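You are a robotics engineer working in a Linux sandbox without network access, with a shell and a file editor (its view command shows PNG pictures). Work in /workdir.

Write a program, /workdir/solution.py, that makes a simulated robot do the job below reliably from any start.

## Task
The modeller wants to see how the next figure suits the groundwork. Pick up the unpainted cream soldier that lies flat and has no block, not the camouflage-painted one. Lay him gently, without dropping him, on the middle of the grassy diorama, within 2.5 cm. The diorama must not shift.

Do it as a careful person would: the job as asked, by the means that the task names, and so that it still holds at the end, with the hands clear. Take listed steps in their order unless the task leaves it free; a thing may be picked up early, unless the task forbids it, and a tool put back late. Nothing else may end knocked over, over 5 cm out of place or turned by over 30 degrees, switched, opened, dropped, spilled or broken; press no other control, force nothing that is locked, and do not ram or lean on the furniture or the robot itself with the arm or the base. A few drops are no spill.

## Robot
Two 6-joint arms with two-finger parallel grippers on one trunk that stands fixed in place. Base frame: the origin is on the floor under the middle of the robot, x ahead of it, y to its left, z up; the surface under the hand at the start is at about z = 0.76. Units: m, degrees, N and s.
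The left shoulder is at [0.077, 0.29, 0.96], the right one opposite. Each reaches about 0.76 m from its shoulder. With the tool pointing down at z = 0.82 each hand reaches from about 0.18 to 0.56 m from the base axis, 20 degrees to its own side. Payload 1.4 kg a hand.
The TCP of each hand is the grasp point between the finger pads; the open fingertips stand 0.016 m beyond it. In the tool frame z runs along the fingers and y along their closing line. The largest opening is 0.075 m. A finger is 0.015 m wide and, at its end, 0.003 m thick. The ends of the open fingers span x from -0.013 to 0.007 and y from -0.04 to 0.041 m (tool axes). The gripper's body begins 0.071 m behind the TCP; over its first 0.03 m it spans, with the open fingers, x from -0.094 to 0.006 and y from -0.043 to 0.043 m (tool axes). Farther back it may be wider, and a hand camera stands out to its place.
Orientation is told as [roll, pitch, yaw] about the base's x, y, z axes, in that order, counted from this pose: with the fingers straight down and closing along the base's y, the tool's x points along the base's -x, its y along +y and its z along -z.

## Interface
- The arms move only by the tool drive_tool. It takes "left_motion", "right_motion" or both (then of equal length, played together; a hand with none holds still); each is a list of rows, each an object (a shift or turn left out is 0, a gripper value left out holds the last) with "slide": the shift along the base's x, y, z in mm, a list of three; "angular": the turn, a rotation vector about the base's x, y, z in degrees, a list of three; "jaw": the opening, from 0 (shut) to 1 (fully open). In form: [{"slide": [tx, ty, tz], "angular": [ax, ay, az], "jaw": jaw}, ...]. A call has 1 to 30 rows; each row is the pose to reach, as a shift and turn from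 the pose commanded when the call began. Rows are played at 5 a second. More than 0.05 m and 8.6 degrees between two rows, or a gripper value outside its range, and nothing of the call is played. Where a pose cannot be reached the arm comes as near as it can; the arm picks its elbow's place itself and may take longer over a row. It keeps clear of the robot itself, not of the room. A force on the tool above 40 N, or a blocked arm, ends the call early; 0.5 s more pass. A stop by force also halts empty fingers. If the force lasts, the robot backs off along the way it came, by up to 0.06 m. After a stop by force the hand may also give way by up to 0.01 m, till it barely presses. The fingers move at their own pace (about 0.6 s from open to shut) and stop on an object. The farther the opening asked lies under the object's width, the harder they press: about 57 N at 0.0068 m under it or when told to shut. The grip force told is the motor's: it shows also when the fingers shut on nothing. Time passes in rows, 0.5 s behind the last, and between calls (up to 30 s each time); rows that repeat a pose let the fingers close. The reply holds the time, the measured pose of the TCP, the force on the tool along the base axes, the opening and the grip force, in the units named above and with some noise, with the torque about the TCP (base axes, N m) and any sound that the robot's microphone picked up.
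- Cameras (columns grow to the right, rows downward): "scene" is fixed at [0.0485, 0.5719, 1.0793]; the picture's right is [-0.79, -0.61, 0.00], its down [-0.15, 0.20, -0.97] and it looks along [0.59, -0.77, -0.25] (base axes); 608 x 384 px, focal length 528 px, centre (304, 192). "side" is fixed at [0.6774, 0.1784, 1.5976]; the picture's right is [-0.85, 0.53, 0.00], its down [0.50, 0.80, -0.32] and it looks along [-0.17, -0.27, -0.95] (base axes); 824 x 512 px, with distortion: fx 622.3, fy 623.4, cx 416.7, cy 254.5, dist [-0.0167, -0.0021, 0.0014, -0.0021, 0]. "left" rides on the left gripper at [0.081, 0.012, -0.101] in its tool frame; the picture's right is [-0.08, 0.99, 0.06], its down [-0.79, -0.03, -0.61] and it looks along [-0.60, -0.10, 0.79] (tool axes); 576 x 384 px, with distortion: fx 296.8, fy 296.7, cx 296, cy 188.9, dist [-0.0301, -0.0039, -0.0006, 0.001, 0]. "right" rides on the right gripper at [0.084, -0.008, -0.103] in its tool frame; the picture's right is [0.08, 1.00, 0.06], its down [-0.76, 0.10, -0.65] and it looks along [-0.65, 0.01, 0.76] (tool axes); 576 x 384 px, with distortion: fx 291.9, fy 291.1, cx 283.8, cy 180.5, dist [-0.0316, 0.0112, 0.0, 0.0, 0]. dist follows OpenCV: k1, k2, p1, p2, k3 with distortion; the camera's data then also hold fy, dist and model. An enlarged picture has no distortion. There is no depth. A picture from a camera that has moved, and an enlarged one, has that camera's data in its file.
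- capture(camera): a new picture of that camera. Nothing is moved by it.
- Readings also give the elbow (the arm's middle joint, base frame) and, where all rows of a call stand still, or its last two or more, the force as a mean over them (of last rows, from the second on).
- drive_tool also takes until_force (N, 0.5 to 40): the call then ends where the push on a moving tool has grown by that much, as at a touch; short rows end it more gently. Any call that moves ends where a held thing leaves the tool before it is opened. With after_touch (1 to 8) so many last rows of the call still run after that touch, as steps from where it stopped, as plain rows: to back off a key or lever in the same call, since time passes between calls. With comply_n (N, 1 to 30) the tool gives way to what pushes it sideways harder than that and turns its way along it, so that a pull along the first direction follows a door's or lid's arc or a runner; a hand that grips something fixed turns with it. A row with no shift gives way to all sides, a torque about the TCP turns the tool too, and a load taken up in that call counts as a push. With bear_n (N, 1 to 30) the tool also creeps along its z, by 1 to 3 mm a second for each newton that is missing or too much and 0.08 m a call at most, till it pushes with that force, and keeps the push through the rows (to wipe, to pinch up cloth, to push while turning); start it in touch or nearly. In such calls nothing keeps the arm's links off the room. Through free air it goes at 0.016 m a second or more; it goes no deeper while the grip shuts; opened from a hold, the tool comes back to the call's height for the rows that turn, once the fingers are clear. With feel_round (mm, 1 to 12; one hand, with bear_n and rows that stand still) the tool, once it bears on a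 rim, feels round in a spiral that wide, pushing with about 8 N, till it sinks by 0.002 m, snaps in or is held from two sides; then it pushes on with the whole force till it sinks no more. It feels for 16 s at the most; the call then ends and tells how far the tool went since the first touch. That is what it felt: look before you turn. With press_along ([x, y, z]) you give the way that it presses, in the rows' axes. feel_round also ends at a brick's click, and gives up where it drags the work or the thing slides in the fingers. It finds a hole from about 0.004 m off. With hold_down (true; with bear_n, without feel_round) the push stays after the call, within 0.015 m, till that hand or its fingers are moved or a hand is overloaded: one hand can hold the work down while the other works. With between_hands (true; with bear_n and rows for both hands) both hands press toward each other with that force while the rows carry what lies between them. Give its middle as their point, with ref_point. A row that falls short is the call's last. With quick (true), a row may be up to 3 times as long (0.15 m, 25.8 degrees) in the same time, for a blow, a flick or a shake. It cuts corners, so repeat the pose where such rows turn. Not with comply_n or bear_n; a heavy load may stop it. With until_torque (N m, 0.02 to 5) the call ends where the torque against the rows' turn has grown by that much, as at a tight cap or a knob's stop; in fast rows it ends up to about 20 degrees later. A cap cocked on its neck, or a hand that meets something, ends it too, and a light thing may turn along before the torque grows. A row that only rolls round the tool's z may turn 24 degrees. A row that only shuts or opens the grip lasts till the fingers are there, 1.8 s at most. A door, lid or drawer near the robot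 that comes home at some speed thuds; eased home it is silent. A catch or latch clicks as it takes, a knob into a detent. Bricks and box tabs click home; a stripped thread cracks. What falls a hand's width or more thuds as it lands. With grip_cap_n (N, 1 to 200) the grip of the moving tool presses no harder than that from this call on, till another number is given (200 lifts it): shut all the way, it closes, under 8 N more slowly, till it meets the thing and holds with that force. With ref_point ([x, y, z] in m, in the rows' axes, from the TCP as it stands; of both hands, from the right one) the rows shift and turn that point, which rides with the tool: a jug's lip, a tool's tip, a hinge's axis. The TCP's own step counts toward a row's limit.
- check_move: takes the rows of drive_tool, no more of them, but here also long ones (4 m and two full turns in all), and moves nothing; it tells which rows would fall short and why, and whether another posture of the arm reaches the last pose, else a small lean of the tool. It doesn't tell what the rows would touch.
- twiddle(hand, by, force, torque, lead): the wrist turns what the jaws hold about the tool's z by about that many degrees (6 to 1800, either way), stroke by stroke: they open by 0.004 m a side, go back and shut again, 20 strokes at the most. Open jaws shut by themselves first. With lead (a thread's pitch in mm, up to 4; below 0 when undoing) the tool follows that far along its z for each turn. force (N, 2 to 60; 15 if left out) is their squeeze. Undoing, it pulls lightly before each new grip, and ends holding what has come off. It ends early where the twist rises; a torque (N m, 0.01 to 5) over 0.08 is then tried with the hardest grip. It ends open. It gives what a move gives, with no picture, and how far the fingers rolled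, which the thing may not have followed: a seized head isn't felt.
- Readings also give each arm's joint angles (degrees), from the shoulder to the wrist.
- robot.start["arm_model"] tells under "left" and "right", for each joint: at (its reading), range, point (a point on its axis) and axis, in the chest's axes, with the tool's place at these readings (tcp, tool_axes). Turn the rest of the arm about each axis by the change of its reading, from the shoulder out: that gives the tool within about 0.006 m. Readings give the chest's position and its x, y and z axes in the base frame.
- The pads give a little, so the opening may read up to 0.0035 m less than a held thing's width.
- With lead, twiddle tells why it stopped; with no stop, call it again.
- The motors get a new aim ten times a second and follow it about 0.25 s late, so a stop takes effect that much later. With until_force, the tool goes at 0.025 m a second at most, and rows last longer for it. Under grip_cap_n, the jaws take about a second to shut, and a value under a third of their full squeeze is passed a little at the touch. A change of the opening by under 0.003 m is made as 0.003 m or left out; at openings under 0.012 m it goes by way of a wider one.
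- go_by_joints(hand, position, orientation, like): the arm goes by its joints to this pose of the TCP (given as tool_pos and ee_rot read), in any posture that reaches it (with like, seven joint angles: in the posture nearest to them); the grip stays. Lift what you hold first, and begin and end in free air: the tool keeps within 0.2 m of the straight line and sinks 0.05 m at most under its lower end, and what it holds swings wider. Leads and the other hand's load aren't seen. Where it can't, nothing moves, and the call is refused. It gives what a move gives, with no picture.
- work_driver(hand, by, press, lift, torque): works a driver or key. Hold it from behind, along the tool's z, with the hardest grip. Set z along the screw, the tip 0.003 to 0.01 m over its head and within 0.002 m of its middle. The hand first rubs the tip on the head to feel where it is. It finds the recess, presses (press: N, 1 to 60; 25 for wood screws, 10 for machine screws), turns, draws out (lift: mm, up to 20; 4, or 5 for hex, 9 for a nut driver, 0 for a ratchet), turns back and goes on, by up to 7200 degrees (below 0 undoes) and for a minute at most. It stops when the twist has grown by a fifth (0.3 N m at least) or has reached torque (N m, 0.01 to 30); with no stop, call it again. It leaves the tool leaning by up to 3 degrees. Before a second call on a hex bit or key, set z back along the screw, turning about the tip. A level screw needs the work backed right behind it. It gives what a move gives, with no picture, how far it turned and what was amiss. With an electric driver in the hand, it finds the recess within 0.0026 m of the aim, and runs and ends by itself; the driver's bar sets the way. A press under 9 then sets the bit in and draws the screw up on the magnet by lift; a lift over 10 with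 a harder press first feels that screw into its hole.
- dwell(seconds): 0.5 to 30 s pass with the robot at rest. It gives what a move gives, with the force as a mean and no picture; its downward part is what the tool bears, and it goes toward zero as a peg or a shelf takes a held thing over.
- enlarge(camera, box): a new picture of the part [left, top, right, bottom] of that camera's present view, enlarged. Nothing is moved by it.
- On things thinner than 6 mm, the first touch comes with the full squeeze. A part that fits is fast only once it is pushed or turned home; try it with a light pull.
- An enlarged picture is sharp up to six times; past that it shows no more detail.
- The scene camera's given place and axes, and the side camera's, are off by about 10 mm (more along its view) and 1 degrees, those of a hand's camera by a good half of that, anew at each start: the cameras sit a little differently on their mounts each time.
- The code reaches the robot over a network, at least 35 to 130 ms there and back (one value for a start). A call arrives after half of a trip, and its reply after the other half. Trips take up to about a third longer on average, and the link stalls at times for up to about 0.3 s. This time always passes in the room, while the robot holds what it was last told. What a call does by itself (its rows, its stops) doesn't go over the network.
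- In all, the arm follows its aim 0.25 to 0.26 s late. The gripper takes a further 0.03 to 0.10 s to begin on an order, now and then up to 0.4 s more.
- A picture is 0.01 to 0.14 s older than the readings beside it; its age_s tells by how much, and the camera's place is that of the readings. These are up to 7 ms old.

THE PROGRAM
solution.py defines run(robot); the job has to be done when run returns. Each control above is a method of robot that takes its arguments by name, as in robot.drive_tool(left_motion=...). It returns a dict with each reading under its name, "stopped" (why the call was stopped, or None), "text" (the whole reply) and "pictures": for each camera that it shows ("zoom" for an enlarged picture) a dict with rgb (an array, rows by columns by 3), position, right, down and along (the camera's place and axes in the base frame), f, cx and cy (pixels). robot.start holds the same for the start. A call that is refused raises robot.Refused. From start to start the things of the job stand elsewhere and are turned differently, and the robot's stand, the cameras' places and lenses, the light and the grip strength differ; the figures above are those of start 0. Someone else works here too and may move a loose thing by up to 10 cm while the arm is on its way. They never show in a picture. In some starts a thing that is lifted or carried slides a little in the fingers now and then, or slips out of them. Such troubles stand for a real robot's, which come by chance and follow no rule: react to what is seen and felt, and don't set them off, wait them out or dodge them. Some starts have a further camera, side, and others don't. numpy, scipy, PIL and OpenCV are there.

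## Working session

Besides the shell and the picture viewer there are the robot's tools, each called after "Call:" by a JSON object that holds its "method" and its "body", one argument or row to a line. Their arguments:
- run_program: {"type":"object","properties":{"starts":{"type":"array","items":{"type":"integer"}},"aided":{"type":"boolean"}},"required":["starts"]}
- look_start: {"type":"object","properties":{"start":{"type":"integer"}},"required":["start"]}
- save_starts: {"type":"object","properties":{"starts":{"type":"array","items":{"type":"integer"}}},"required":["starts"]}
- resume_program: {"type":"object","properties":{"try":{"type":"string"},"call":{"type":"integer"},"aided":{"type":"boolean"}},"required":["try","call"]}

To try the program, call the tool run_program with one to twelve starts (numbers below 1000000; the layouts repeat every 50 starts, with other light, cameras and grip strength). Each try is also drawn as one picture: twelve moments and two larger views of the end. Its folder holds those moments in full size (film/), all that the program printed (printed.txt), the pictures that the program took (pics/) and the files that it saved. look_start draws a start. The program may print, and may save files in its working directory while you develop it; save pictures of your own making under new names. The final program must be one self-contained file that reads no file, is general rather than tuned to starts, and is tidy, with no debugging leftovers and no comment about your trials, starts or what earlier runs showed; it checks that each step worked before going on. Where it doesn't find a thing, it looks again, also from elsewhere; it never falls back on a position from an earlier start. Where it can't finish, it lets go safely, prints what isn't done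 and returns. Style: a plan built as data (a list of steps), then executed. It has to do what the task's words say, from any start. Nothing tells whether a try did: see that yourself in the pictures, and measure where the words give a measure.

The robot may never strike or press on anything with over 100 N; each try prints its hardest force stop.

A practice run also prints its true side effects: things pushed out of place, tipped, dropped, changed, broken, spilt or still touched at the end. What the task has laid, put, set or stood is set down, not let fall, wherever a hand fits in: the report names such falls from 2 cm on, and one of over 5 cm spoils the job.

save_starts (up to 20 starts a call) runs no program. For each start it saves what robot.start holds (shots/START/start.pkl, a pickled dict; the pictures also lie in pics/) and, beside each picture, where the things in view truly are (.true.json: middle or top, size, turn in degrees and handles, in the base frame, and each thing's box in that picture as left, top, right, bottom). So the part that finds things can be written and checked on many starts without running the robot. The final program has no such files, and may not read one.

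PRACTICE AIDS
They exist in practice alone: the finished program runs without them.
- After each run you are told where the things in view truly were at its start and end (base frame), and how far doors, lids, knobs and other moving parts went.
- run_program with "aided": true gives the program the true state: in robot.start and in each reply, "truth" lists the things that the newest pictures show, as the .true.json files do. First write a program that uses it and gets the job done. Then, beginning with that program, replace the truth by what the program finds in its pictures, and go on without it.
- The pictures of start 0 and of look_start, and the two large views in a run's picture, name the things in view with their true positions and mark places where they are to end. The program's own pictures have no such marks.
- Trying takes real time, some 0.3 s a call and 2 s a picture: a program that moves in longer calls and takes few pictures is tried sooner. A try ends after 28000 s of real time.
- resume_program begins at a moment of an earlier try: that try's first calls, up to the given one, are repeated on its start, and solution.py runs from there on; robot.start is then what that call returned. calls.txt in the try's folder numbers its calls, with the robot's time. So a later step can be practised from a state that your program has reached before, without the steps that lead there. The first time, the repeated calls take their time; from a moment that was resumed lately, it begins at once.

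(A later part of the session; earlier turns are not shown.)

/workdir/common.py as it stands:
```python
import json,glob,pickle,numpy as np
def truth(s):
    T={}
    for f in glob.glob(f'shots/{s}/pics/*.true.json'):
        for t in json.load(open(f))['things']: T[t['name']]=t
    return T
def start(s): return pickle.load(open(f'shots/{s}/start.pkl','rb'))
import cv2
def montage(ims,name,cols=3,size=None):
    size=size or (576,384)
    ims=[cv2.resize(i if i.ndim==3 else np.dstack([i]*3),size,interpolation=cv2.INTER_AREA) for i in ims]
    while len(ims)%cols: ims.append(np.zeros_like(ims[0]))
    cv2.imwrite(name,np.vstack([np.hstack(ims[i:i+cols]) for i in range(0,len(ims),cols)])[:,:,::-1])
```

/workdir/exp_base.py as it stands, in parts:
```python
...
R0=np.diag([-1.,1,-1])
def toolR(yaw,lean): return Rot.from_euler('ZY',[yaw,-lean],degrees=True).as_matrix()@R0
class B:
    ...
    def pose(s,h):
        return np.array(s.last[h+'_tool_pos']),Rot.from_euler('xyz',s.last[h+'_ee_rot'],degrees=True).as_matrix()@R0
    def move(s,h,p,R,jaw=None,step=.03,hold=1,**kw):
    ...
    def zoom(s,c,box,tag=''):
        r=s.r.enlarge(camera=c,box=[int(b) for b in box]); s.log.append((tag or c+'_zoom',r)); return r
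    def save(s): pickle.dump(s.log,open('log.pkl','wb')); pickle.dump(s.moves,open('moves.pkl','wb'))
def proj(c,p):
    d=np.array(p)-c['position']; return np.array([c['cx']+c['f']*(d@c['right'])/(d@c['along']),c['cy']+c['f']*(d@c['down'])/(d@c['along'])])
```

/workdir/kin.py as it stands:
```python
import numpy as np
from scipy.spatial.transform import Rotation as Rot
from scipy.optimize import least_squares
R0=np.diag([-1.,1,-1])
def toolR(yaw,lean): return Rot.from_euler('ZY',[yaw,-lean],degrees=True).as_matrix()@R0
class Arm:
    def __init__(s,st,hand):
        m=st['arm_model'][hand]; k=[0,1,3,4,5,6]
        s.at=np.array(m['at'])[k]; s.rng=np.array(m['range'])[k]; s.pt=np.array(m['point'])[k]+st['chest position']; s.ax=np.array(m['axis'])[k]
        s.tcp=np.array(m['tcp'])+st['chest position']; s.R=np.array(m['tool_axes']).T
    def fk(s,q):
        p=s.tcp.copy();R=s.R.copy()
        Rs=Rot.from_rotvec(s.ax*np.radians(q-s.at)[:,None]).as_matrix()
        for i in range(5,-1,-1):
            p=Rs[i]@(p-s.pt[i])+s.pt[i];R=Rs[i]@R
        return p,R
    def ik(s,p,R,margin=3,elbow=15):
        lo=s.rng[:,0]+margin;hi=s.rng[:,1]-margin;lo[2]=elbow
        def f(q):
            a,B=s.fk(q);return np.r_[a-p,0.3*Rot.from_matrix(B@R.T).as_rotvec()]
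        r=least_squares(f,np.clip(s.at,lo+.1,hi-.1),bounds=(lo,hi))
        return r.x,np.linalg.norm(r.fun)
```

View /workdir/v/a.png

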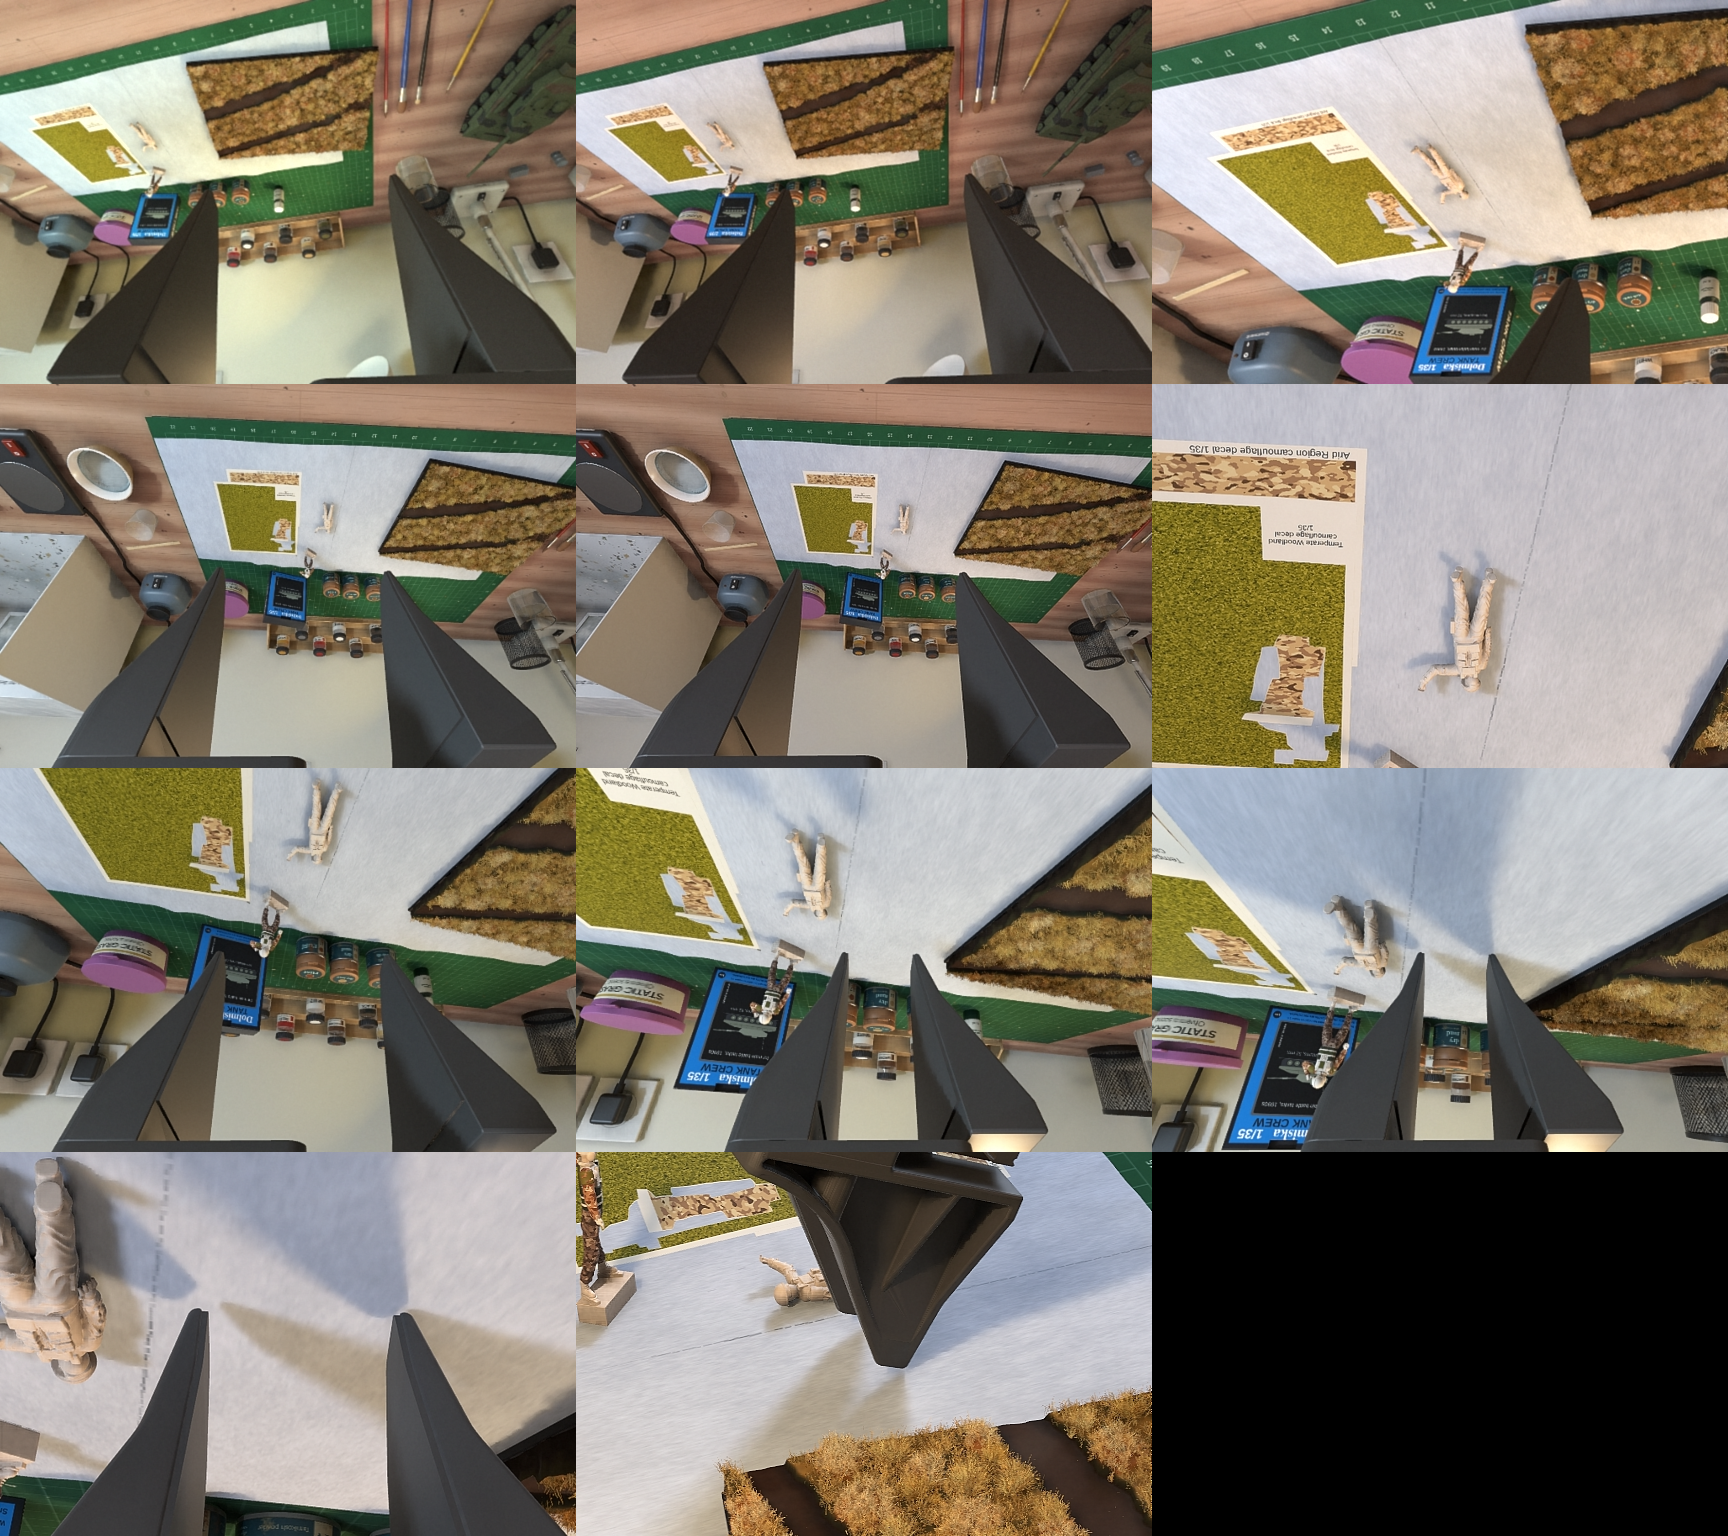

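```bash
cd /workdir; cat kin.py exp_base.py > solution.py; cat >> solution.py <<'E'
TIP=np.array([.003,0,.015])
def run(robot):
    b=B(robot)
    try: job(b,robot)
    finally: b.save()
def job(b,robot):
    T={}
    def upd(r):
        T.update({t['name']:t for t in r.get('truth',[])}); return r
    upd(robot.start)
    fig=lambda: np.array(T['unpainted figurine']['centre']); dio=lambda: np.array(T['grassy diorama']['centre'])
    def zoomat(c,pic,p,half,tag):
        u=proj(pic,p); w=max(50,pic['f']*half/((p-pic['position'])@pic['along'])); H,W=pic['rgb'].shape[:2]; w=min(w,W/2); hh=w*H/W
        u=np.clip(u,[w,hh],[W-w,H-hh]); return upd(b.zoom(c,[u[0]-w,u[1]-hh,u[0]+w,u[1]+hh],tag))
    full=lambda c,tag: upd(b.zoom(c,[0,0,576,384],tag))['pictures']['zoom']
    A={h:Arm(robot.start,h) for h in('left','right')}
    S={'left':([.31,.20,1.09],toolR(0,16)),'right':([.35,-.13,1.05],toolR(0,15))}
    f0=fig();d0=dio()
    for h in S: b.move(h,*S[h])
    pl=full('left','survey_left'); pr=full('right','survey_right')
    zoomat('right',pr,fig(),.12,'fig_right')
    zoomat('scene',robot.start['pictures']['scene'],(fig()+dio())/2,.3,'scene_z')
    best=None
    for h in A:
        yaw=T['unpainted figurine']['yaw']+90; rad=np.degrees(np.arctan2(*(dio()-A[h].pt[0])[1::-1]))
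        for l in range(20,56,2):
            if all(A[h].ik(p-toolR(y,l)@TIP,toolR(y,l))[1]<5e-4 for p,y in((fig()-[0,0,.015],yaw),(dio()-[0,0,.005],rad))): break
        if best is None or l<best[0]: best=(l,h,rad)
    l,h,rad=best; short=max(0,l-42)*.003; l=min(l,42); print('plan',best)
    def tip(): p,R=b.pose(h); return p+R@TIP
    def goto(p,R,n=2,**kw):
        b.move(h,p-R@TIP,R,**kw)
        for i in range(n-1):
            e=p-tip(); e[2]=0
            b.move(h,b.cmd[h][0]+e,R)
    def touch(zmin):
        lags=[]
        while True:
            p,R=b.cmd[h]; L=b.move(h,p-[0,0,.003],R,hold=0); lags.append(b.pose(h)[0][2]-b.cmd[h][0][2])
            if len(lags)>4 and lags[-1]>np.median(lags[:-2][-6:])+.0055 or tip()[2]<zmin or L[h+'_wrist_force'][2]>15: break
        print('lags',np.round(np.array(lags)*1000,1),'tip',tip().round(4),L[h+'_wrist_force']); return np.median(lags[:-2])
    for dz in(.09,.05,.03):
        R=toolR(T['unpainted figurine']['yaw']+90,l)
        goto(fig()+[-.002,0,dz],R,jaw=1 if dz>.06 else .6); p=full(h,f'hover{dz}')
    print('moved fig',fig()-f0,T['unpainted figurine']['yaw'],'dio',dio()-d0)
    lag=touch(fig()[2]-.02); z=b.pose(h)[0][2]; print('touch err',tip()[2]-T['unpainted figurine']['foot_top_z'][0])
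    q=b.cmd[h][0].copy(); q[2]=z+lag*.8; b.move(h,q,R); print('unloaded',tip().round(4))
    p=full(h,'touch')
    L=b.move(h,q,R,jaw=0,hold=6,grip_cap_n=15); print('grip',L[h+'_opening'],L[h+'_finger_force'])
    p=full(h,'gripped')
    L=b.move(h,q+[0,0,.042],R,step=.01); print('lift',tip().round(4),L[h+'_opening'],L[h+'_finger_force'])
    p=full(h,'lifted'); print(T['unpainted figurine'])
    R=toolR(rad,l); goal=dio()-short*np.array([np.cos(np.radians(rad)),np.sin(np.radians(rad)),0]); goal[2]=tip()[2]
    goto(goal,R,step=.015); L=b.last; print('carried',tip().round(4),L[h+'_opening'],L[h+'_finger_force'])
    p=full(h,'over'); print(T['unpainted figurine'])
    o='left' if h=='right' else 'right'
    full(o,'over_other')
    lag=touch(dio()[2]-.01); z=b.pose(h)[0][2]; print('touch err',tip()[2]-T['grassy diorama']['foot_top_z'][1])
    q=b.cmd[h][0].copy(); q[2]=z+lag*.5; b.move(h,q,R)
    b.move(h,q,R,jaw=.55,hold=4); full(h,'released')
    b.move(h,q+[0,0,.06],R,step=.01); full(h,'after')
    b.move(h,*S[h])
    pl=full('left','end_left'); zoomat('left',pl,dio(),.2,'end_left_z')
    print('END',T['unpainted figurine'],'off',(fig()-dio()).round(3),'dio',(dio()-d0).round(3))
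E
```

```text
(no output)
```

Call:
{"method": "run_program", "body": {
  "starts": [1,2,6],
  "aided": true
}}

```text
start 1: the program ran to its end; ended at 47 s after 51 calls; force stops 0; side effects: none; picture: runs/006_start1/film.png
truly, at the start (base frame, m): unpainted figurine middle [0.553, -0.091, 0.764], turned -83.0 degrees; grassy diorama middle [0.535, 0.152, 0.768], turned 86.0 degrees; water warmer switch middle [0.48, -0.51, 0.778], turned to -7.0 degrees (shut -7.0, open 7.0); red round paint brush middle [0.484, 0.298, 0.759], turned 5.0 degrees; decal water dish middle [0.506, -0.41, 0.77], turned -128.0 degrees; blue mop dusting brush middle [0.482, 0.323, 0.761], turned 5.0 degrees; black flat pigment brush middle [0.48, 0.348, 0.76], turned 4.0 degrees; blue paper towel middle [0.557, -0.047, 0.76], its own corners [[0.411, 0.218, 0.76], [0.455, -0.332, 0.76], [0.685, -0.314, 0.76], [0.67, 0.239, 0.76]], 100% lying open; water warmer middle [0.53, -0.531, 0.766], turned -85.0 degrees; yellow liner brush middle [0.46, 0.408, 0.759], turned -10.0 degrees; mixing cup middle [0.595, -0.384, 0.775], turned -97.0 degrees; green craft mat middle [0.632, -0.014, 0.758], turned -85.0 degrees; dark earth jar lid middle [0.705, 0.037, 0.796], turned -78.0 degrees; camouflaged figurine middle [0.639, -0.105, 0.791], turned -125.0 degrees; sand decal sheet middle [0.55, -0.185, 0.76], its own corners [[0.479, -0.136, 0.76], [0.487, -0.242, 0.76], [0.624, -0.231, 0.76], [0.616, -0.14, 0.76]], 100% lying open; right turret hatch middle [0.526, 0.492, 0.825], turned to -0.0 degrees (shut 0.0, open 110.0)
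truly, at the end (base frame, m): unpainted figurine middle [0.543, 0.128, 0.779], turned -44.0 degrees; grassy diorama middle [0.536, 0.154, 0.767], turned 87.0 degrees; sand decal sheet middle [0.549, -0.185, 0.76], its own corners [[0.478, -0.136, 0.76], [0.487, -0.243, 0.76], [0.624, -0.231, 0.76], [0.616, -0.14, 0.76]], 100% lying open; green decal sheet middle [0.578, -0.195, 0.761], its own corners [[0.498, -0.138, 0.762], [0.509, -0.263, 0.761], [0.658, -0.251, 0.761], [0.647, -0.125, 0.761]], 100% lying open; blue paper towel middle [0.557, -0.047, 0.76], its own corners [[0.411, 0.218, 0.76], [0.455, -0.332, 0.76], [0.685, -0.314, 0.76], [0.67, 0.239, 0.76]], 100% lying open; camouflaged figurine middle [0.639, -0.105, 0.791], turned -125.0 degrees; red round paint brush middle [0.484, 0.298, 0.759], turned 5.0 degrees; decal water dish middle [0.506, -0.41, 0.77], turned -128.0 degrees; blue mop dusting brush middle [0.482, 0.323, 0.761], turned 5.0 degrees; tank crew box lid middle [0.719, -0.137, 0.865], turned to -0.0 degrees (shut 0.0, open 170.0); black flat pigment brush middle [0.48, 0.348, 0.76], turned 4.0 degrees; green craft mat middle [0.632, -0.014, 0.758], turned -85.0 degrees; mixing cup middle [0.595, -0.384, 0.775], turned -97.0 degrees; yellow liner brush middle [0.46, 0.408, 0.759], turned -10.0 degrees; tank crew box middle [0.721, -0.138, 0.812], turned -100.0 degrees; rust jar lid middle [0.705, -0.05, 0.796], turned -83.0 degrees
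truly, parts that move: water warmer switch turns from -7 (shut) to 7 (open) degrees: -7 at the start, -7 to -7 on the way, -7 at the end; right turret hatch turns from 0 (shut) to 110 (open) degrees: -0 at the start, -0 to -0 on the way, -0 at the end; tank crew box lid turns from 0 (shut) to 170 (open) degrees: -0 at the start, -0 to -0 on the way, -0 at the end
plan (38, 'right', np.float64(43.578713466047816))
moved fig [0. 0. 0.] -83.0 dio [0. 0. 0.]
lags [ 4.9  6.9  7.7  7.4  7.3  7.5  7.6  7.1  7.6  9.2 11.9 14.7] tip [ 0.5528 -0.0893  0.7728] [-0.8, -0.6, 3.7]
touch err 0.013843903748050113
unloaded [ 0.551  -0.09    0.7745]
grip 0.0122 12.8
lift [ 0.5439 -0.0934  0.8102] 0.0122 12.8
{'name': 'unpainted figurine', 'centre': [0.554, -0.105, 0.8], 'size': [0.029, 0.01, 0.059], 'yaw': -80.0, 'tilt': 91, 'foot_top_z': [0.794, 0.807]}
right t 33.6 cmd [0.53   0.1473 0.8239] got [0.5318, 0.1389, 0.8293] [-0.2, -38.6, 41.9] F [-2.6, -3.3, 1.0] M [0.03, -0.1, -0.04] open 0.0122 13.3 None []
right t 34.4 cmd [0.528  0.1557 0.8239] got [0.5306, 0.1403, 0.8293] [-0.1, -38.6, 41.9] F [-2.7, -1.3, 0.2] M [0.05, -0.05, -0.02] open 0.0122 12.9 None []
carried [0.5358 0.145  0.8157] 0.0122 12.9
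{'name': 'unpainted figurine', 'centre': [0.544, 0.125, 0.799], 'size': [0.029, 0.01, 0.059], 'yaw': -46.0, 'tilt': 90, 'foot_top_z': [0.792, 0.805]}
lags [ 8.3 -7.4 -4.9 -1.9 -0.1  5.2] tip [0.5357 0.145  0.7975] [5.4, 5.0, 0.3]
touch err 0.022505571978441274
right t 43.5 cmd [0.528  0.1557 0.8694] got [0.5273, 0.1379, 0.8368] [0.1, -37.8, 41.9] F [-0.6, -2.0, 0.1] M [0.06, -0.06, -0.07] open 0.0406 0.0 None []
END {'name': 'unpainted figurine', 'centre': [0.543, 0.128, 0.779], 'size': [0.029, 0.01, 0.059], 'yaw': -44.0, 'tilt': 90, 'foot_top_z': [0.774, 0.784]} off [ 0.007 -0.026  0.012] dio [ 0.001  0.002 -0.001]

start 2: the program ran to its end; ended at 60 s after 63 calls; force stops 0; side effects: none; picture: runs/006_start2/film.png
truly, at the start (base frame, m): unpainted figurine middle [0.553, -0.01, 0.763], turned -81.0 degrees; grassy diorama middle [0.494, 0.21, 0.766], turned 137.0 degrees; red round paint brush middle [0.449, 0.374, 0.758], turned 7.0 degrees; sand decal sheet middle [0.553, -0.105, 0.759], its own corners [[0.481, -0.058, 0.759], [0.493, -0.164, 0.759], [0.629, -0.149, 0.759], [0.619, -0.058, 0.759]], 100% lying open; blue mop dusting brush middle [0.469, 0.401, 0.759], turned 6.0 degrees; black flat pigment brush middle [0.466, 0.426, 0.758], turned 5.0 degrees; yellow liner brush middle [0.405, 0.468, 0.757], turned -8.0 degrees; green decal sheet middle [0.582, -0.114, 0.759], its own corners [[0.501, -0.059, 0.76], [0.515, -0.184, 0.76], [0.664, -0.167, 0.76], [0.649, -0.042, 0.76]], 100% lying open; decal water dish middle [0.47, -0.33, 0.768], turned -57.0 degrees; blue paper towel middle [0.556, 0.033, 0.758], its own corners [[0.401, 0.293, 0.758], [0.463, -0.255, 0.758], [0.693, -0.229, 0.758], [0.66, 0.323, 0.758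]], 100% lying open; camouflaged figurine middle [0.64, -0.022, 0.79], turned -123.0 degrees; green craft mat middle [0.63, 0.068, 0.756], turned -84.0 degrees; dark earth jar lid middle [0.701, 0.122, 0.795], turned -77.0 degrees; softener cap middle [0.725, 0.194, 0.806], turned -81.0 degrees; mixing cup middle [0.603, -0.329, 0.773], turned -124.0 degrees; tank crew box lid middle [0.721, -0.052, 0.865], turned to -0.0 degrees (shut 0.0, open 170.0)
truly, at the end (base frame, m): unpainted figurine middle [0.553, -0.011, 0.763], turned -81.0 degrees; grassy diorama middle [0.493, 0.21, 0.766], turned 137.0 degrees; sand decal sheet middle [0.553, -0.105, 0.759], its own corners [[0.481, -0.058, 0.759], [0.493, -0.164, 0.759], [0.629, -0.149, 0.759], [0.619, -0.058, 0.759]], 100% lying open; decal water dish middle [0.47, -0.33, 0.768], turned -57.0 degrees; green decal sheet middle [0.582, -0.114, 0.759], its own corners [[0.501, -0.059, 0.76], [0.515, -0.184, 0.76], [0.663, -0.167, 0.76], [0.649, -0.042, 0.76]], 100% lying open; blue paper towel middle [0.556, 0.033, 0.758], its own corners [[0.401, 0.293, 0.758], [0.463, -0.255, 0.758], [0.693, -0.229, 0.758], [0.66, 0.323, 0.758]], 100% lying open; red round paint brush middle [0.449, 0.374, 0.758], turned 7.0 degrees; camouflaged figurine middle [0.64, -0.022, 0.79], turned -123.0 degrees; tank crew box lid middle [0.721, -0.052, 0.865], turned to -0.0 degrees (shut 0.0, open 170.0); yellow liner brush middle [0.405, 0.468, 0.757], turned -8.0 degrees; mixing cup middle [0.603, -0.329, 0.773], turned -124.0 degrees; blue mop dusting brush middle [0.469, 0.401, 0.759], turned 6.0 degrees; black flat pigment brush middle [0.466, 0.426, 0.758], turned 5.0 degrees; water warmer switch middle [0.494, -0.432, 0.777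], turned to -7.0 degrees (shut -7.0, open 7.0); green craft mat middle [0.63, 0.068, 0.756], turned -84.0 degrees
truly, parts that move: tank crew box lid turns from 0 (shut) to 170 (open) degrees: -0 at the start, -0 to -0 on the way, -0 at the end; water warmer switch turns from -7 (shut) to 7 (open) degrees: -7 at the start, -7 to -7 on the way, -7 at the end
plan (26, 'left', np.float64(-11.690242267288346))
left t 7.4 cmd [ 0.5472 -0.0106  0.8678] got [0.538, 0.0001, 0.8878] [-1.5, -26.6, 9.3] F [1.5, 0.2, 1.1] M [-0.05, 0.02, -0.05] open 0.075 0.0 None []
left t 8.2 cmd [ 0.5561 -0.021   0.8678] got [0.538, 0.0001, 0.8879] [-1.5, -26.6, 9.3] F [1.1, 0.8, 1.0] M [-0.04, 0.0, -0.04] open 0.075 0.1 None []
left t 10.6 cmd [ 0.5745 -0.0348  0.8278] got [0.5439, -0.0071, 0.8428] [-0.8, -26.2, 9.0] F [-3.1, 1.7, 0.1] M [-0.03, -0.02, 0.05] open 0.0451 0.0 None []
left t 13.0 cmd [ 0.5864 -0.0425  0.8078] got [0.5514, -0.0107, 0.8316] [-1.8, -27.1, 9.5] F [-0.4, -0.1, 2.5] M [-0.01, -0.03, 0.02] open 0.0451 0.0 None []
moved fig [0. 0. 0.] -81.0 dio [0. 0. 0.]
lags [16.7  6.4  1.5  0.4  1.7  1.6  4.6  7.8] tip [ 0.5498 -0.0064  0.7768] [3.3, -3.1, -0.2]
touch err 0.017756688164926704
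unloaded [ 0.5468 -0.0049  0.7763]
grip 0.0 0.0
left t 26.7 cmd [ 0.5864 -0.0425  0.8349] got [0.549, -0.0073, 0.8407] [-1.4, -26.5, 9.0] F [-3.2, 1.5, 1.8] M [-0.06, -0.05, -0.03] open 0.0 0.0 None []
lift [ 0.553  -0.007   0.8259] 0.0 0.0
{'name': 'unpainted figurine', 'centre': [0.553, -0.01, 0.763], 'size': [0.027, 0.009, 0.055], 'yaw': -81.0, 'tilt': 90, 'foot_top_z': [0.759, 0.768]}
carried [0.4942 0.2109 0.825 ] 0.0 0.1
{'name': 'unpainted figurine', 'centre': [0.553, -0.01, 0.763], 'size': [0.027, 0.009, 0.055], 'yaw': -81.0, 'tilt': 90, 'foot_top_z': [0.759, 0.768]}
lags [-0.   0.7  2.9  3.6  2.5  2.1  2.8  2.2  2.1  2.9  1.9  2.8  2.2  2.4
  2.   2.5  1.9  2.7  2.8  2.9  6.1  8.1] tip [0.501  0.2089 0.7681] [-5.0, 0.8, 6.1]
touch err -0.00491203138679297
END {'name': 'unpainted figurine', 'centre': [0.553, -0.011, 0.763], 'size': [0.027, 0.009, 0.055], 'yaw': -81.0, 'tilt': 90, 'foot_top_z': [0.757, 0.768]} off [ 0.06  -0.221 -0.003] dio [-0.001  0.     0.   ]

start 6: the program ran to its end; ended at 53 s after 61 calls; force stops 0; side effects: none; picture: runs/006_start6/film.png
truly, at the start (base frame, m): unpainted figurine middle [0.517, -0.175, 0.764], turned -89.0 degrees; grassy diorama middle [0.515, 0.011, 0.767], turned 0.0 degrees; sand decal sheet middle [0.503, -0.269, 0.76], its own corners [[0.439, -0.211, 0.76], [0.435, -0.318, 0.76], [0.572, -0.323, 0.76], [0.575, -0.232, 0.76]], 100% lying open; blue paper towel middle [0.526, -0.132, 0.76], its own corners [[0.412, 0.148, 0.76], [0.392, -0.404, 0.76], [0.623, -0.412, 0.76], [0.672, 0.139, 0.76]], 100% lying open; green decal sheet middle [0.53, -0.281, 0.76], its own corners [[0.458, -0.215, 0.761], [0.454, -0.341, 0.761], [0.603, -0.346, 0.761], [0.608, -0.22, 0.761]],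 100% lying open; red round paint brush middle [0.494, 0.219, 0.759], turned -1.0 degrees; blue mop dusting brush middle [0.478, 0.241, 0.761], turned 1.0 degrees; camouflaged figurine middle [0.602, -0.199, 0.791], turned -131.0 degrees; black flat pigment brush middle [0.496, 0.269, 0.76], turned -3.0 degrees; yellow liner brush middle [0.478, 0.295, 0.759], turned -3.0 degrees; decal water dish middle [0.353, -0.481, 0.77], turned -74.0 degrees; green craft mat middle [0.605, -0.108, 0.758], turned -92.0 degrees; tank crew box lid middle [0.677, -0.241, 0.872], turned to -0.0 degrees (shut 0.0, open 170.0); tank crew box middle [0.679, -0.241, 0.816], turned -107.0 degrees; rust jar lid middle [0.673, -0.152, 0.796], turned -90.0 degrees; mixing cup middle [0.505, -0.481, 0.775], turned -132.0 degrees
truly, at the end (base frame, m): unpainted figurine middle [0.525, 0.01, 0.777], turned -46.0 degrees; grassy diorama middle [0.515, 0.011, 0.767], turned 0.0 degrees; blue paper towel middle [0.526, -0.132, 0.76], its own corners [[0.412, 0.148, 0.76], [0.392, -0.404, 0.76], [0.624, -0.412, 0.76], [0.672, 0.139, 0.76]], 100% lying open; sand decal sheet middle [0.503, -0.269, 0.76], its own corners [[0.439, -0.211, 0.76], [0.435, -0.318, 0.76], [0.572, -0.323, 0.76], [0.575, -0.232, 0.76]], 100% lying open; camouflaged figurine middle [0.602, -0.199, 0.791], turned -131.0 degrees; green decal sheet middle [0.53, -0.281, 0.76], its own corners [[0.458, -0.215, 0.761], [0.454, -0.341, 0.761], [0.603, -0.346, 0.761], [0.608, -0.22, 0.761]], 100% lying open; blue mop dusting brush middle [0.478, 0.241, 0.761], turned 1.0 degrees; red round paint brush middle [0.494, 0.219, 0.759], turned -1.0 degrees; green craft mat middle [0.605, -0.108, 0.758], turned -92.0 degrees; tank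 crew box lid middle [0.677, -0.241, 0.872], turned to -0.0 degrees (shut 0.0, open 170.0); yellow liner brush middle [0.478, 0.295, 0.759], turned -3.0 degrees; black flat pigment brush middle [0.496, 0.269, 0.76], turned -3.0 degrees; right turret hatch middle [0.549, 0.362, 0.825], turned to -0.0 degrees (shut 0.0, open 110.0); rust jar lid middle [0.673, -0.152, 0.796], turned -90.0 degrees; left turret hatch middle [0.548, 0.394, 0.825], turned to -0.0 degrees (shut 0.0, open 110.0); tank turret middle [0.553, 0.379, 0.814], turned to -0.0 degrees (shut 0.0, open 90.0)
truly, parts that move: tank crew box lid turns from 0 (shut) to 170 (open) degrees: -0 at the start, -0 to -0 on the way, -0 at the end; right turret hatch turns from 0 (shut) to 110 (open) degrees: -0 at the start, -0 to -0 on the way, -0 at the end; left turret hatch turns from 0 (shut) to 110 (open) degrees: -0 at the start, -0 to -0 on the way, -0 at the end; tank turret turns from 0 (shut) to 90 (open) degrees: -0 at the start, -0 to -0 on the way, -0 at the end
plan (20, 'right', np.float64(34.34152094562595))
moved fig [0. 0. 0.] -89.0 dio [0. 0. 0.]
lags [ 4.4  6.2  6.9  7.   6.4  7.   7.2  7.   6.7  6.6  6.9  7.   8.6 11.5
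 14.3] tip [ 0.5152 -0.1751  0.7633] [0.0, 0.1, 5.5]
touch err 0.003316740230342008
unloaded [ 0.5143 -0.1754  0.7643]
grip 0.0114 16.1
lift [ 0.5079 -0.1771  0.8003] 0.0114 16.4
{'name': 'unpainted figurine', 'centre': [0.517, -0.18, 0.8], 'size': [0.025, 0.008, 0.057], 'yaw': -79.0, 'tilt': 92, 'foot_top_z': [0.794, 0.807]}
carried [0.517  0.011  0.8057] 0.0114 15.8
{'name': 'unpainted figurine', 'centre': [0.529, 0.011, 0.805], 'size': [0.025, 0.008, 0.057], 'yaw': -46.0, 'tilt': 91, 'foot_top_z': [0.799, 0.811]}
lags [ 6.6  3.7  6.5  8.3  9.4  9.1  9.3  9.5  9.3  9.1 10.8 13.7 16. ] tip [0.5192 0.0137 0.7774] [-1.4, -1.1, 4.3]
touch err 0.0024490002955753765
END {'name': 'unpainted figurine', 'centre': [0.525, 0.01, 0.777], 'size': [0.025, 0.008, 0.057], 'yaw': -46.0, 'tilt': 93, 'foot_top_z': [0.771, 0.784]} off [ 0.01  -0.001  0.01 ] dio [0. 0. 0.]
```

```bash
cd /workdir; python -c "
from common import *; from kin import *
np.set_printoptions(suppress=True,linewidth=200)
for s in (1,2):
  M=pickle.load(open(f'runs/006_start{s}/moves.pkl','rb'))
  L=pickle.load(open(f'runs/006_start{s}/log.pkl','rb'))
  for i,(h,p,R,r) in enumerate(M):
    if 'out of reach' in r['text']:
      print(i,r[h+'_joint angles'],Arm(L[0][1],h).ik(p,R,0,2)[0].round(1),[l[55:] for l in r['text'].split('\n') if 'reach' in l])
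  for t,r in L:
    print(t,[ (x['centre'],x['yaw']) for x in r.get('truth',[]) if 'dior' in x['name']],end='; ')
  print()
L=pickle.load(open(f'runs/006_start1/log.pkl','rb'))
montage([p['rgb'] for t,r in L[5:] for p in r['pictures'].values()][:12],'v/a.png')
"
```

```text
23 [43.1, 78.5, 0.0, 18.0, 45.0, 91.0, 0.9] [43.6 81.2 13.8 46.5 90.   0. ] ['an: row 17 (row 17: the arm is stretched; short by 0.007 m and 1.0 degrees)']
24 [43.3, 79.2, 0.0, 16.6, 45.7, 91.0, 1.1] [44.3 81.3 13.8 46.  90.5  0.6] ['an: row 1 (row 1: the arm is stretched; short by 0.007 m and 0.0 degrees)']
33 [43.2, 78.4, 0.0, 16.2, 47.6, 90.7, 1.1] [44.3 76.6 13.8 49.9 90.4  0.6] ['an: row 4 (row 4: the arm is stretched; short by 0.011 m and 0.0 degrees)']
start [([0.535, 0.152, 0.768], 86.0)]; survey_left [([0.535, 0.152, 0.768], 86.0)]; survey_right [([0.535, 0.152, 0.768], 86.0)]; fig_right [([0.535, 0.152, 0.768], 86.0)]; scene_z [([0.535, 0.152, 0.768], 86.0)]; hover0.09 [([0.535, 0.152, 0.768], 86.0)]; hover0.05 [([0.535, 0.152, 0.768], 86.0)]; hover0.03 [([0.535, 0.152, 0.768], 86.0)]; touch [([0.535, 0.152, 0.768], 86.0)]; gripped [([0.535, 0.152, 0.768], 86.0)]; lifted [([0.535, 0.152, 0.768], 86.0)]; over [([0.535, 0.152, 0.768], 86.0)]; over_other [([0.535, 0.152, 0.768], 86.0)]; released [([0.536, 0.154, 0.767], 87.0)]; after [([0.536, 0.154, 0.767], 87.0)]; end_left [([0.536, 0.154, 0.767], 87.0)]; end_left_z [([0.536, 0.154, 0.767], 87.0)]; 
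2 [34.2, 70.4, 0.0, 15.6, 73.0, 106.7, 40.0] [ 34.8  73.9  13.8  71.6 107.6  40.5] ["n: row 13 (row 13: the arm can't take that pose from this posture; short by 0.021 m and 1.0 degrees)"]
3 [34.2, 70.4, 0.0, 15.6, 73.0, 106.7, 40.0] [ 35.1  74.3  13.8  70.1 107.7  40.6] ["n: row 1 (row 1: the arm can't take that pose from this posture; short by 0.014 m and 0.0 degrees)"]
5 [34.6, 73.1, 0.0, 20.5, 66.2, 107.1, 40.3] [ 35.1  79.   13.8  64.1 107.6  40.4] ["n: row 2 (row 2: the arm can't take that pose from this posture; short by 0.012 m and 0.0 degrees)"]
7 [34.4, 75.0, 0.0, 19.6, 64.0, 107.1, 40.3] [ 35.   81.4  13.8  60.7 107.5  40.1] ["n: row 2 (row 2: the arm can't take that pose from this posture; short by 0.009 m and 0.0 degrees)"]
18 [34.2, 75.9, 0.0, 15.6, 67.6, 106.7, 39.7] [ 35.   78.6  13.8  63.  107.5  40. ] ["n: row 4 (row 4: the arm can't take that pose from this posture; short by 0.005 m and 0.0 degrees)"]
start [([0.494, 0.21, 0.766], 137.0)]; survey_left [([0.494, 0.21, 0.766], 137.0)]; survey_right [([0.494, 0.21, 0.766], 137.0)]; fig_right [([0.494, 0.21, 0.766], 137.0)]; scene_z [([0.494, 0.21, 0.766], 137.0)]; hover0.09 [([0.494, 0.21, 0.766], 137.0)]; hover0.05 [([0.494, 0.21, 0.766], 137.0)]; hover0.03 [([0.494, 0.21, 0.766], 137.0)]; touch [([0.494, 0.21, 0.766], 137.0)]; gripped [([0.494, 0.21, 0.766], 137.0)]; lifted [([0.494, 0.21, 0.766], 137.0)]; over [([0.494, 0.21, 0.766], 137.0)]; over_other [([0.494, 0.21, 0.766], 137.0)]; released [([0.495, 0.211, 0.766], 137.0)]; after [([0.493, 0.21, 0.766], 137.0)]; end_left [([0.493, 0.21, 0.766], 137.0)]; end_left_z [([0.493, 0.21, 0.766], 137.0)]; 
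```

View /workdir/v/a.png

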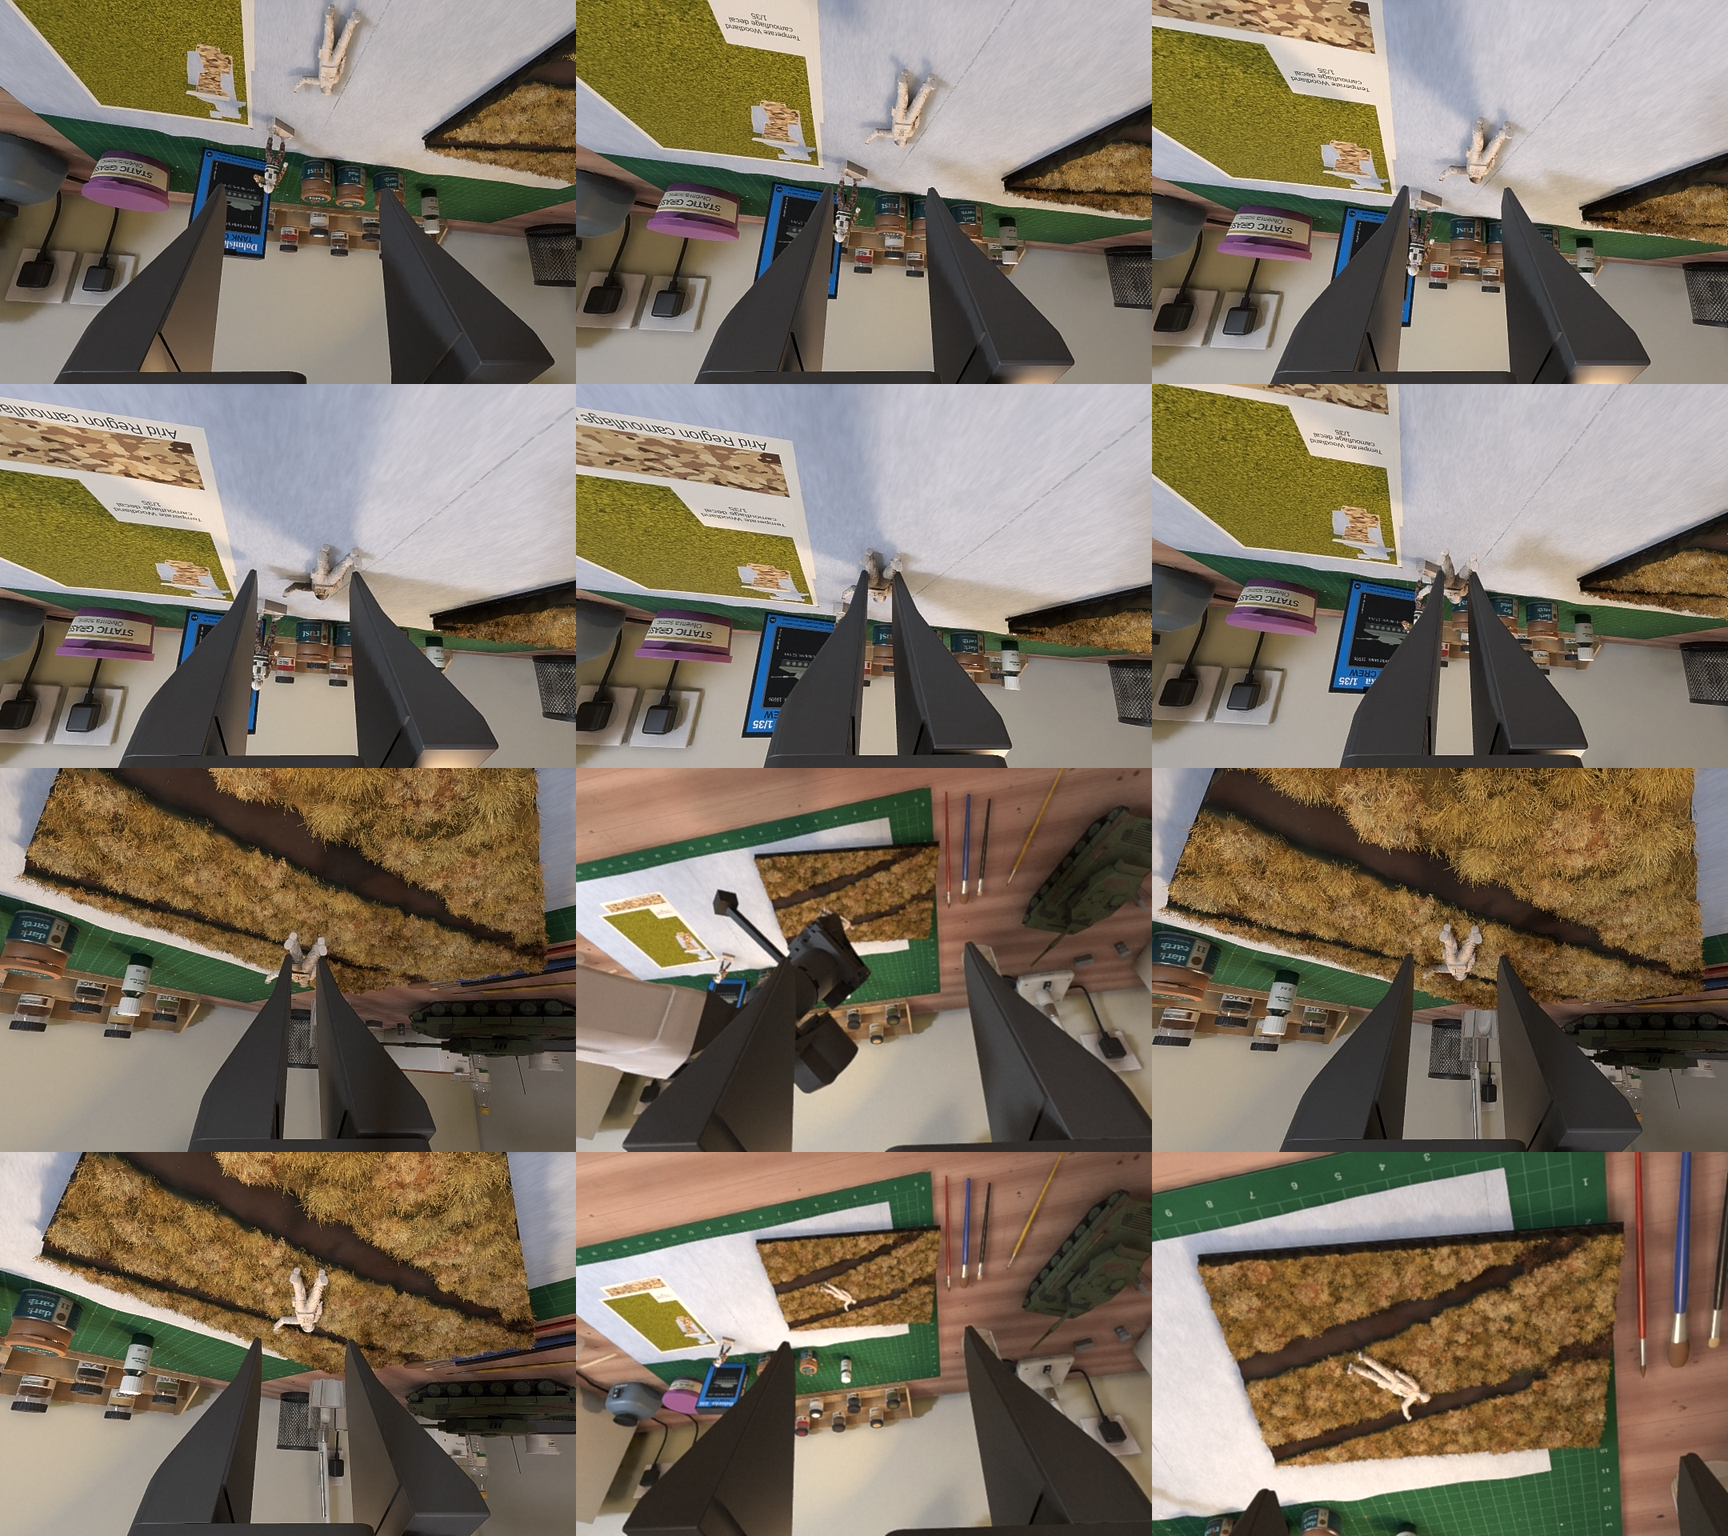

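```bash
cd /workdir; sed -i 's/elbow=15/elbow=36/' kin.py; python -c "
from common import *; from kin import *
TIP=np.array([.003,0,.015])
res=[]
for s in range(50):
    T=truth(s); d=start(s)
    f=T['unpainted figurine'];g=T['grassy diorama']
    out=[]
    for h in('right','left'):
        A=Arm(d,h)
        def minlean(p,y):
            for l in range(0,70,2):
                if A.ik(p-toolR(y,l)@TIP,toolR(y,l))[1]<2e-4: return l
            return 99
        p=np.array(f['centre'])+[0,0,.035]; q=np.array(g['centre'])+[0,0,.03]
        rad=np.degrees(np.arctan2(*(q-A.pt[0])[1::-1]))
        out.append((minlean(p,f['yaw']+90),minlean(q,rad)))
        if h=='left': out.append((minlean(p,f['yaw']+90-20),0))
    res.append(min(max(o) for o in out[:2])); print(s,out,res[-1],end=' || ')
print(sorted(res))
"; cat > tips.py <<'E'
from common import *; from kin import *
from exp_base import proj
ims=[]
for s in range(12):
    d=start(s)
    for h in('left','right'):
        c=d['pictures'][h]; R=Rot.from_euler('xyz',d[h+'_ee_rot'],degrees=True).as_matrix()@R0
        im=c['rgb'].copy()
        us=[proj(c,np.array(d[h+'_tool_pos'])+R@[.004,y,.016]) for y in(-.0375,.0375)]
        for u in us: cv2.circle(im,tuple(np.int32(u.round())),2,(255,0,0),-1)
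        m=np.int32(np.mean(us,0)); ims.append(im[m[1]-50:m[1]+70,m[0]-140:m[0]+140])
montage(ims,'v/a.png',6,(280,120))
E
python tips.py
```

```text
0 [(40, 52), (64, 26), (56, 0)] 52 || 1 [(16, 42), (48, 8), (38, 0)] 42 || 2 [(24, 46), (30, 0), (26, 0)] 30 || 3 [(18, 52), (34, 2), (28, 0)] 34 || 4 [(20, 32), (52, 12), (42, 0)] 32 || 5 [(26, 38), (58, 22), (48, 0)] 38 || 6 [(2, 18), (60, 16), (48, 0)] 18 || 7 [(12, 34), (52, 12), (44, 0)] 34 || 8 [(2, 18), (66, 2), (52, 0)] 18 || 9 [(18, 36), (48, 14), (40, 0)] 36 || 10 [(4, 26), (44, 14), (38, 0)] 26 || 11 [(16, 32), (99, 20), (56, 0)] 32 || 12 [(10, 36), (50, 14), (42, 0)] 36 || 13 [(24, 54), (52, 26), (46, 0)] 52 || 14 [(20, 32), (34, 14), (30, 0)] 32 || 15 [(24, 40), (68, 26), (54, 0)] 40 || 16 [(22, 44), (60, 18), (48, 0)] 44 || 17 [(18, 40), (50, 18), (42, 0)] 40 || 18 [(12, 28), (60, 22), (50, 0)] 28 || 19 [(24, 40), (54, 16), (44, 0)] 40 || 20 [(0, 14), (50, 8), (42, 0)] 14 || 21 [(14, 32), (54, 20), (46, 0)] 32 || 22 [(4, 20), (58, 12), (46, 0)] 20 || 23 [(20, 36), (58, 14), (48, 0)] 36 || 24 [(18, 30), (56, 20), (46, 0)] 30 || 25 [(26, 54), (40, 4), (34, 0)] 40 || 26 [(20, 40), (38, 2), (32, 0)] 38 || 27 [(2, 22), (52, 14), (44, 0)] 22 || 28 [(10, 22), (58, 10), (46, 0)] 22 || 29 [(8, 32), (56, 8), (44, 0)] 32 || 30 [(18, 42), (34, 2), (28, 0)] 34 || 31 [(16, 28), (46, 0), (40, 0)] 28 || 32 [(28, 46), (42, 4), (36, 0)] 42 || 33 [(24, 44), (99, 20), (60, 0)] 44 || 34 [(24, 42), (46, 12), (38, 0)] 42 || 35 [(12, 30), (44, 0), (36, 0)] 30 || 36 [(18, 28), (34, 0), (30, 0)] 28 || 37 [(30, 62), (36, 0), (30, 0)] 36 || 38 [(18, 36), (36, 0), (30, 0)] 36 || 39 [(8, 20), (46, 4), (38, 0)] 20 || 40 [(12, 40), (56, 12), (48, 0)] 40 || 41 [(10, 26), (42, 8), (36, 0)] 26 || 42 [(24, 44), (99, 16), (58, 0)] 44 || 43 [(8, 24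), (54, 10), (42, 0)] 24 || 44 [(22, 38), (99, 18), (56, 0)] 38 || 45 [(10, 22), (46, 0), (38, 0)] 22 || 46 [(6, 42), (48, 12), (38, 0)] 42 || 47 [(18, 34), (64, 18), (52, 0)] 34 || 48 [(18, 36), (44, 4), (38, 0)] 36 || 49 [(24, 32), (48, 6), (40, 0)] 32 || [14, 18, 18, 20, 20, 22, 22, 22, 24, 26, 26, 28, 28, 28, 30, 30, 30, 32, 32, 32, 32, 32, 32, 34, 34, 34, 34, 36, 36, 36, 36, 36, 36, 38, 38, 38, 40, 40, 40, 40, 40, 42, 42, 42, 42, 44, 44, 44, 52, 52]
```

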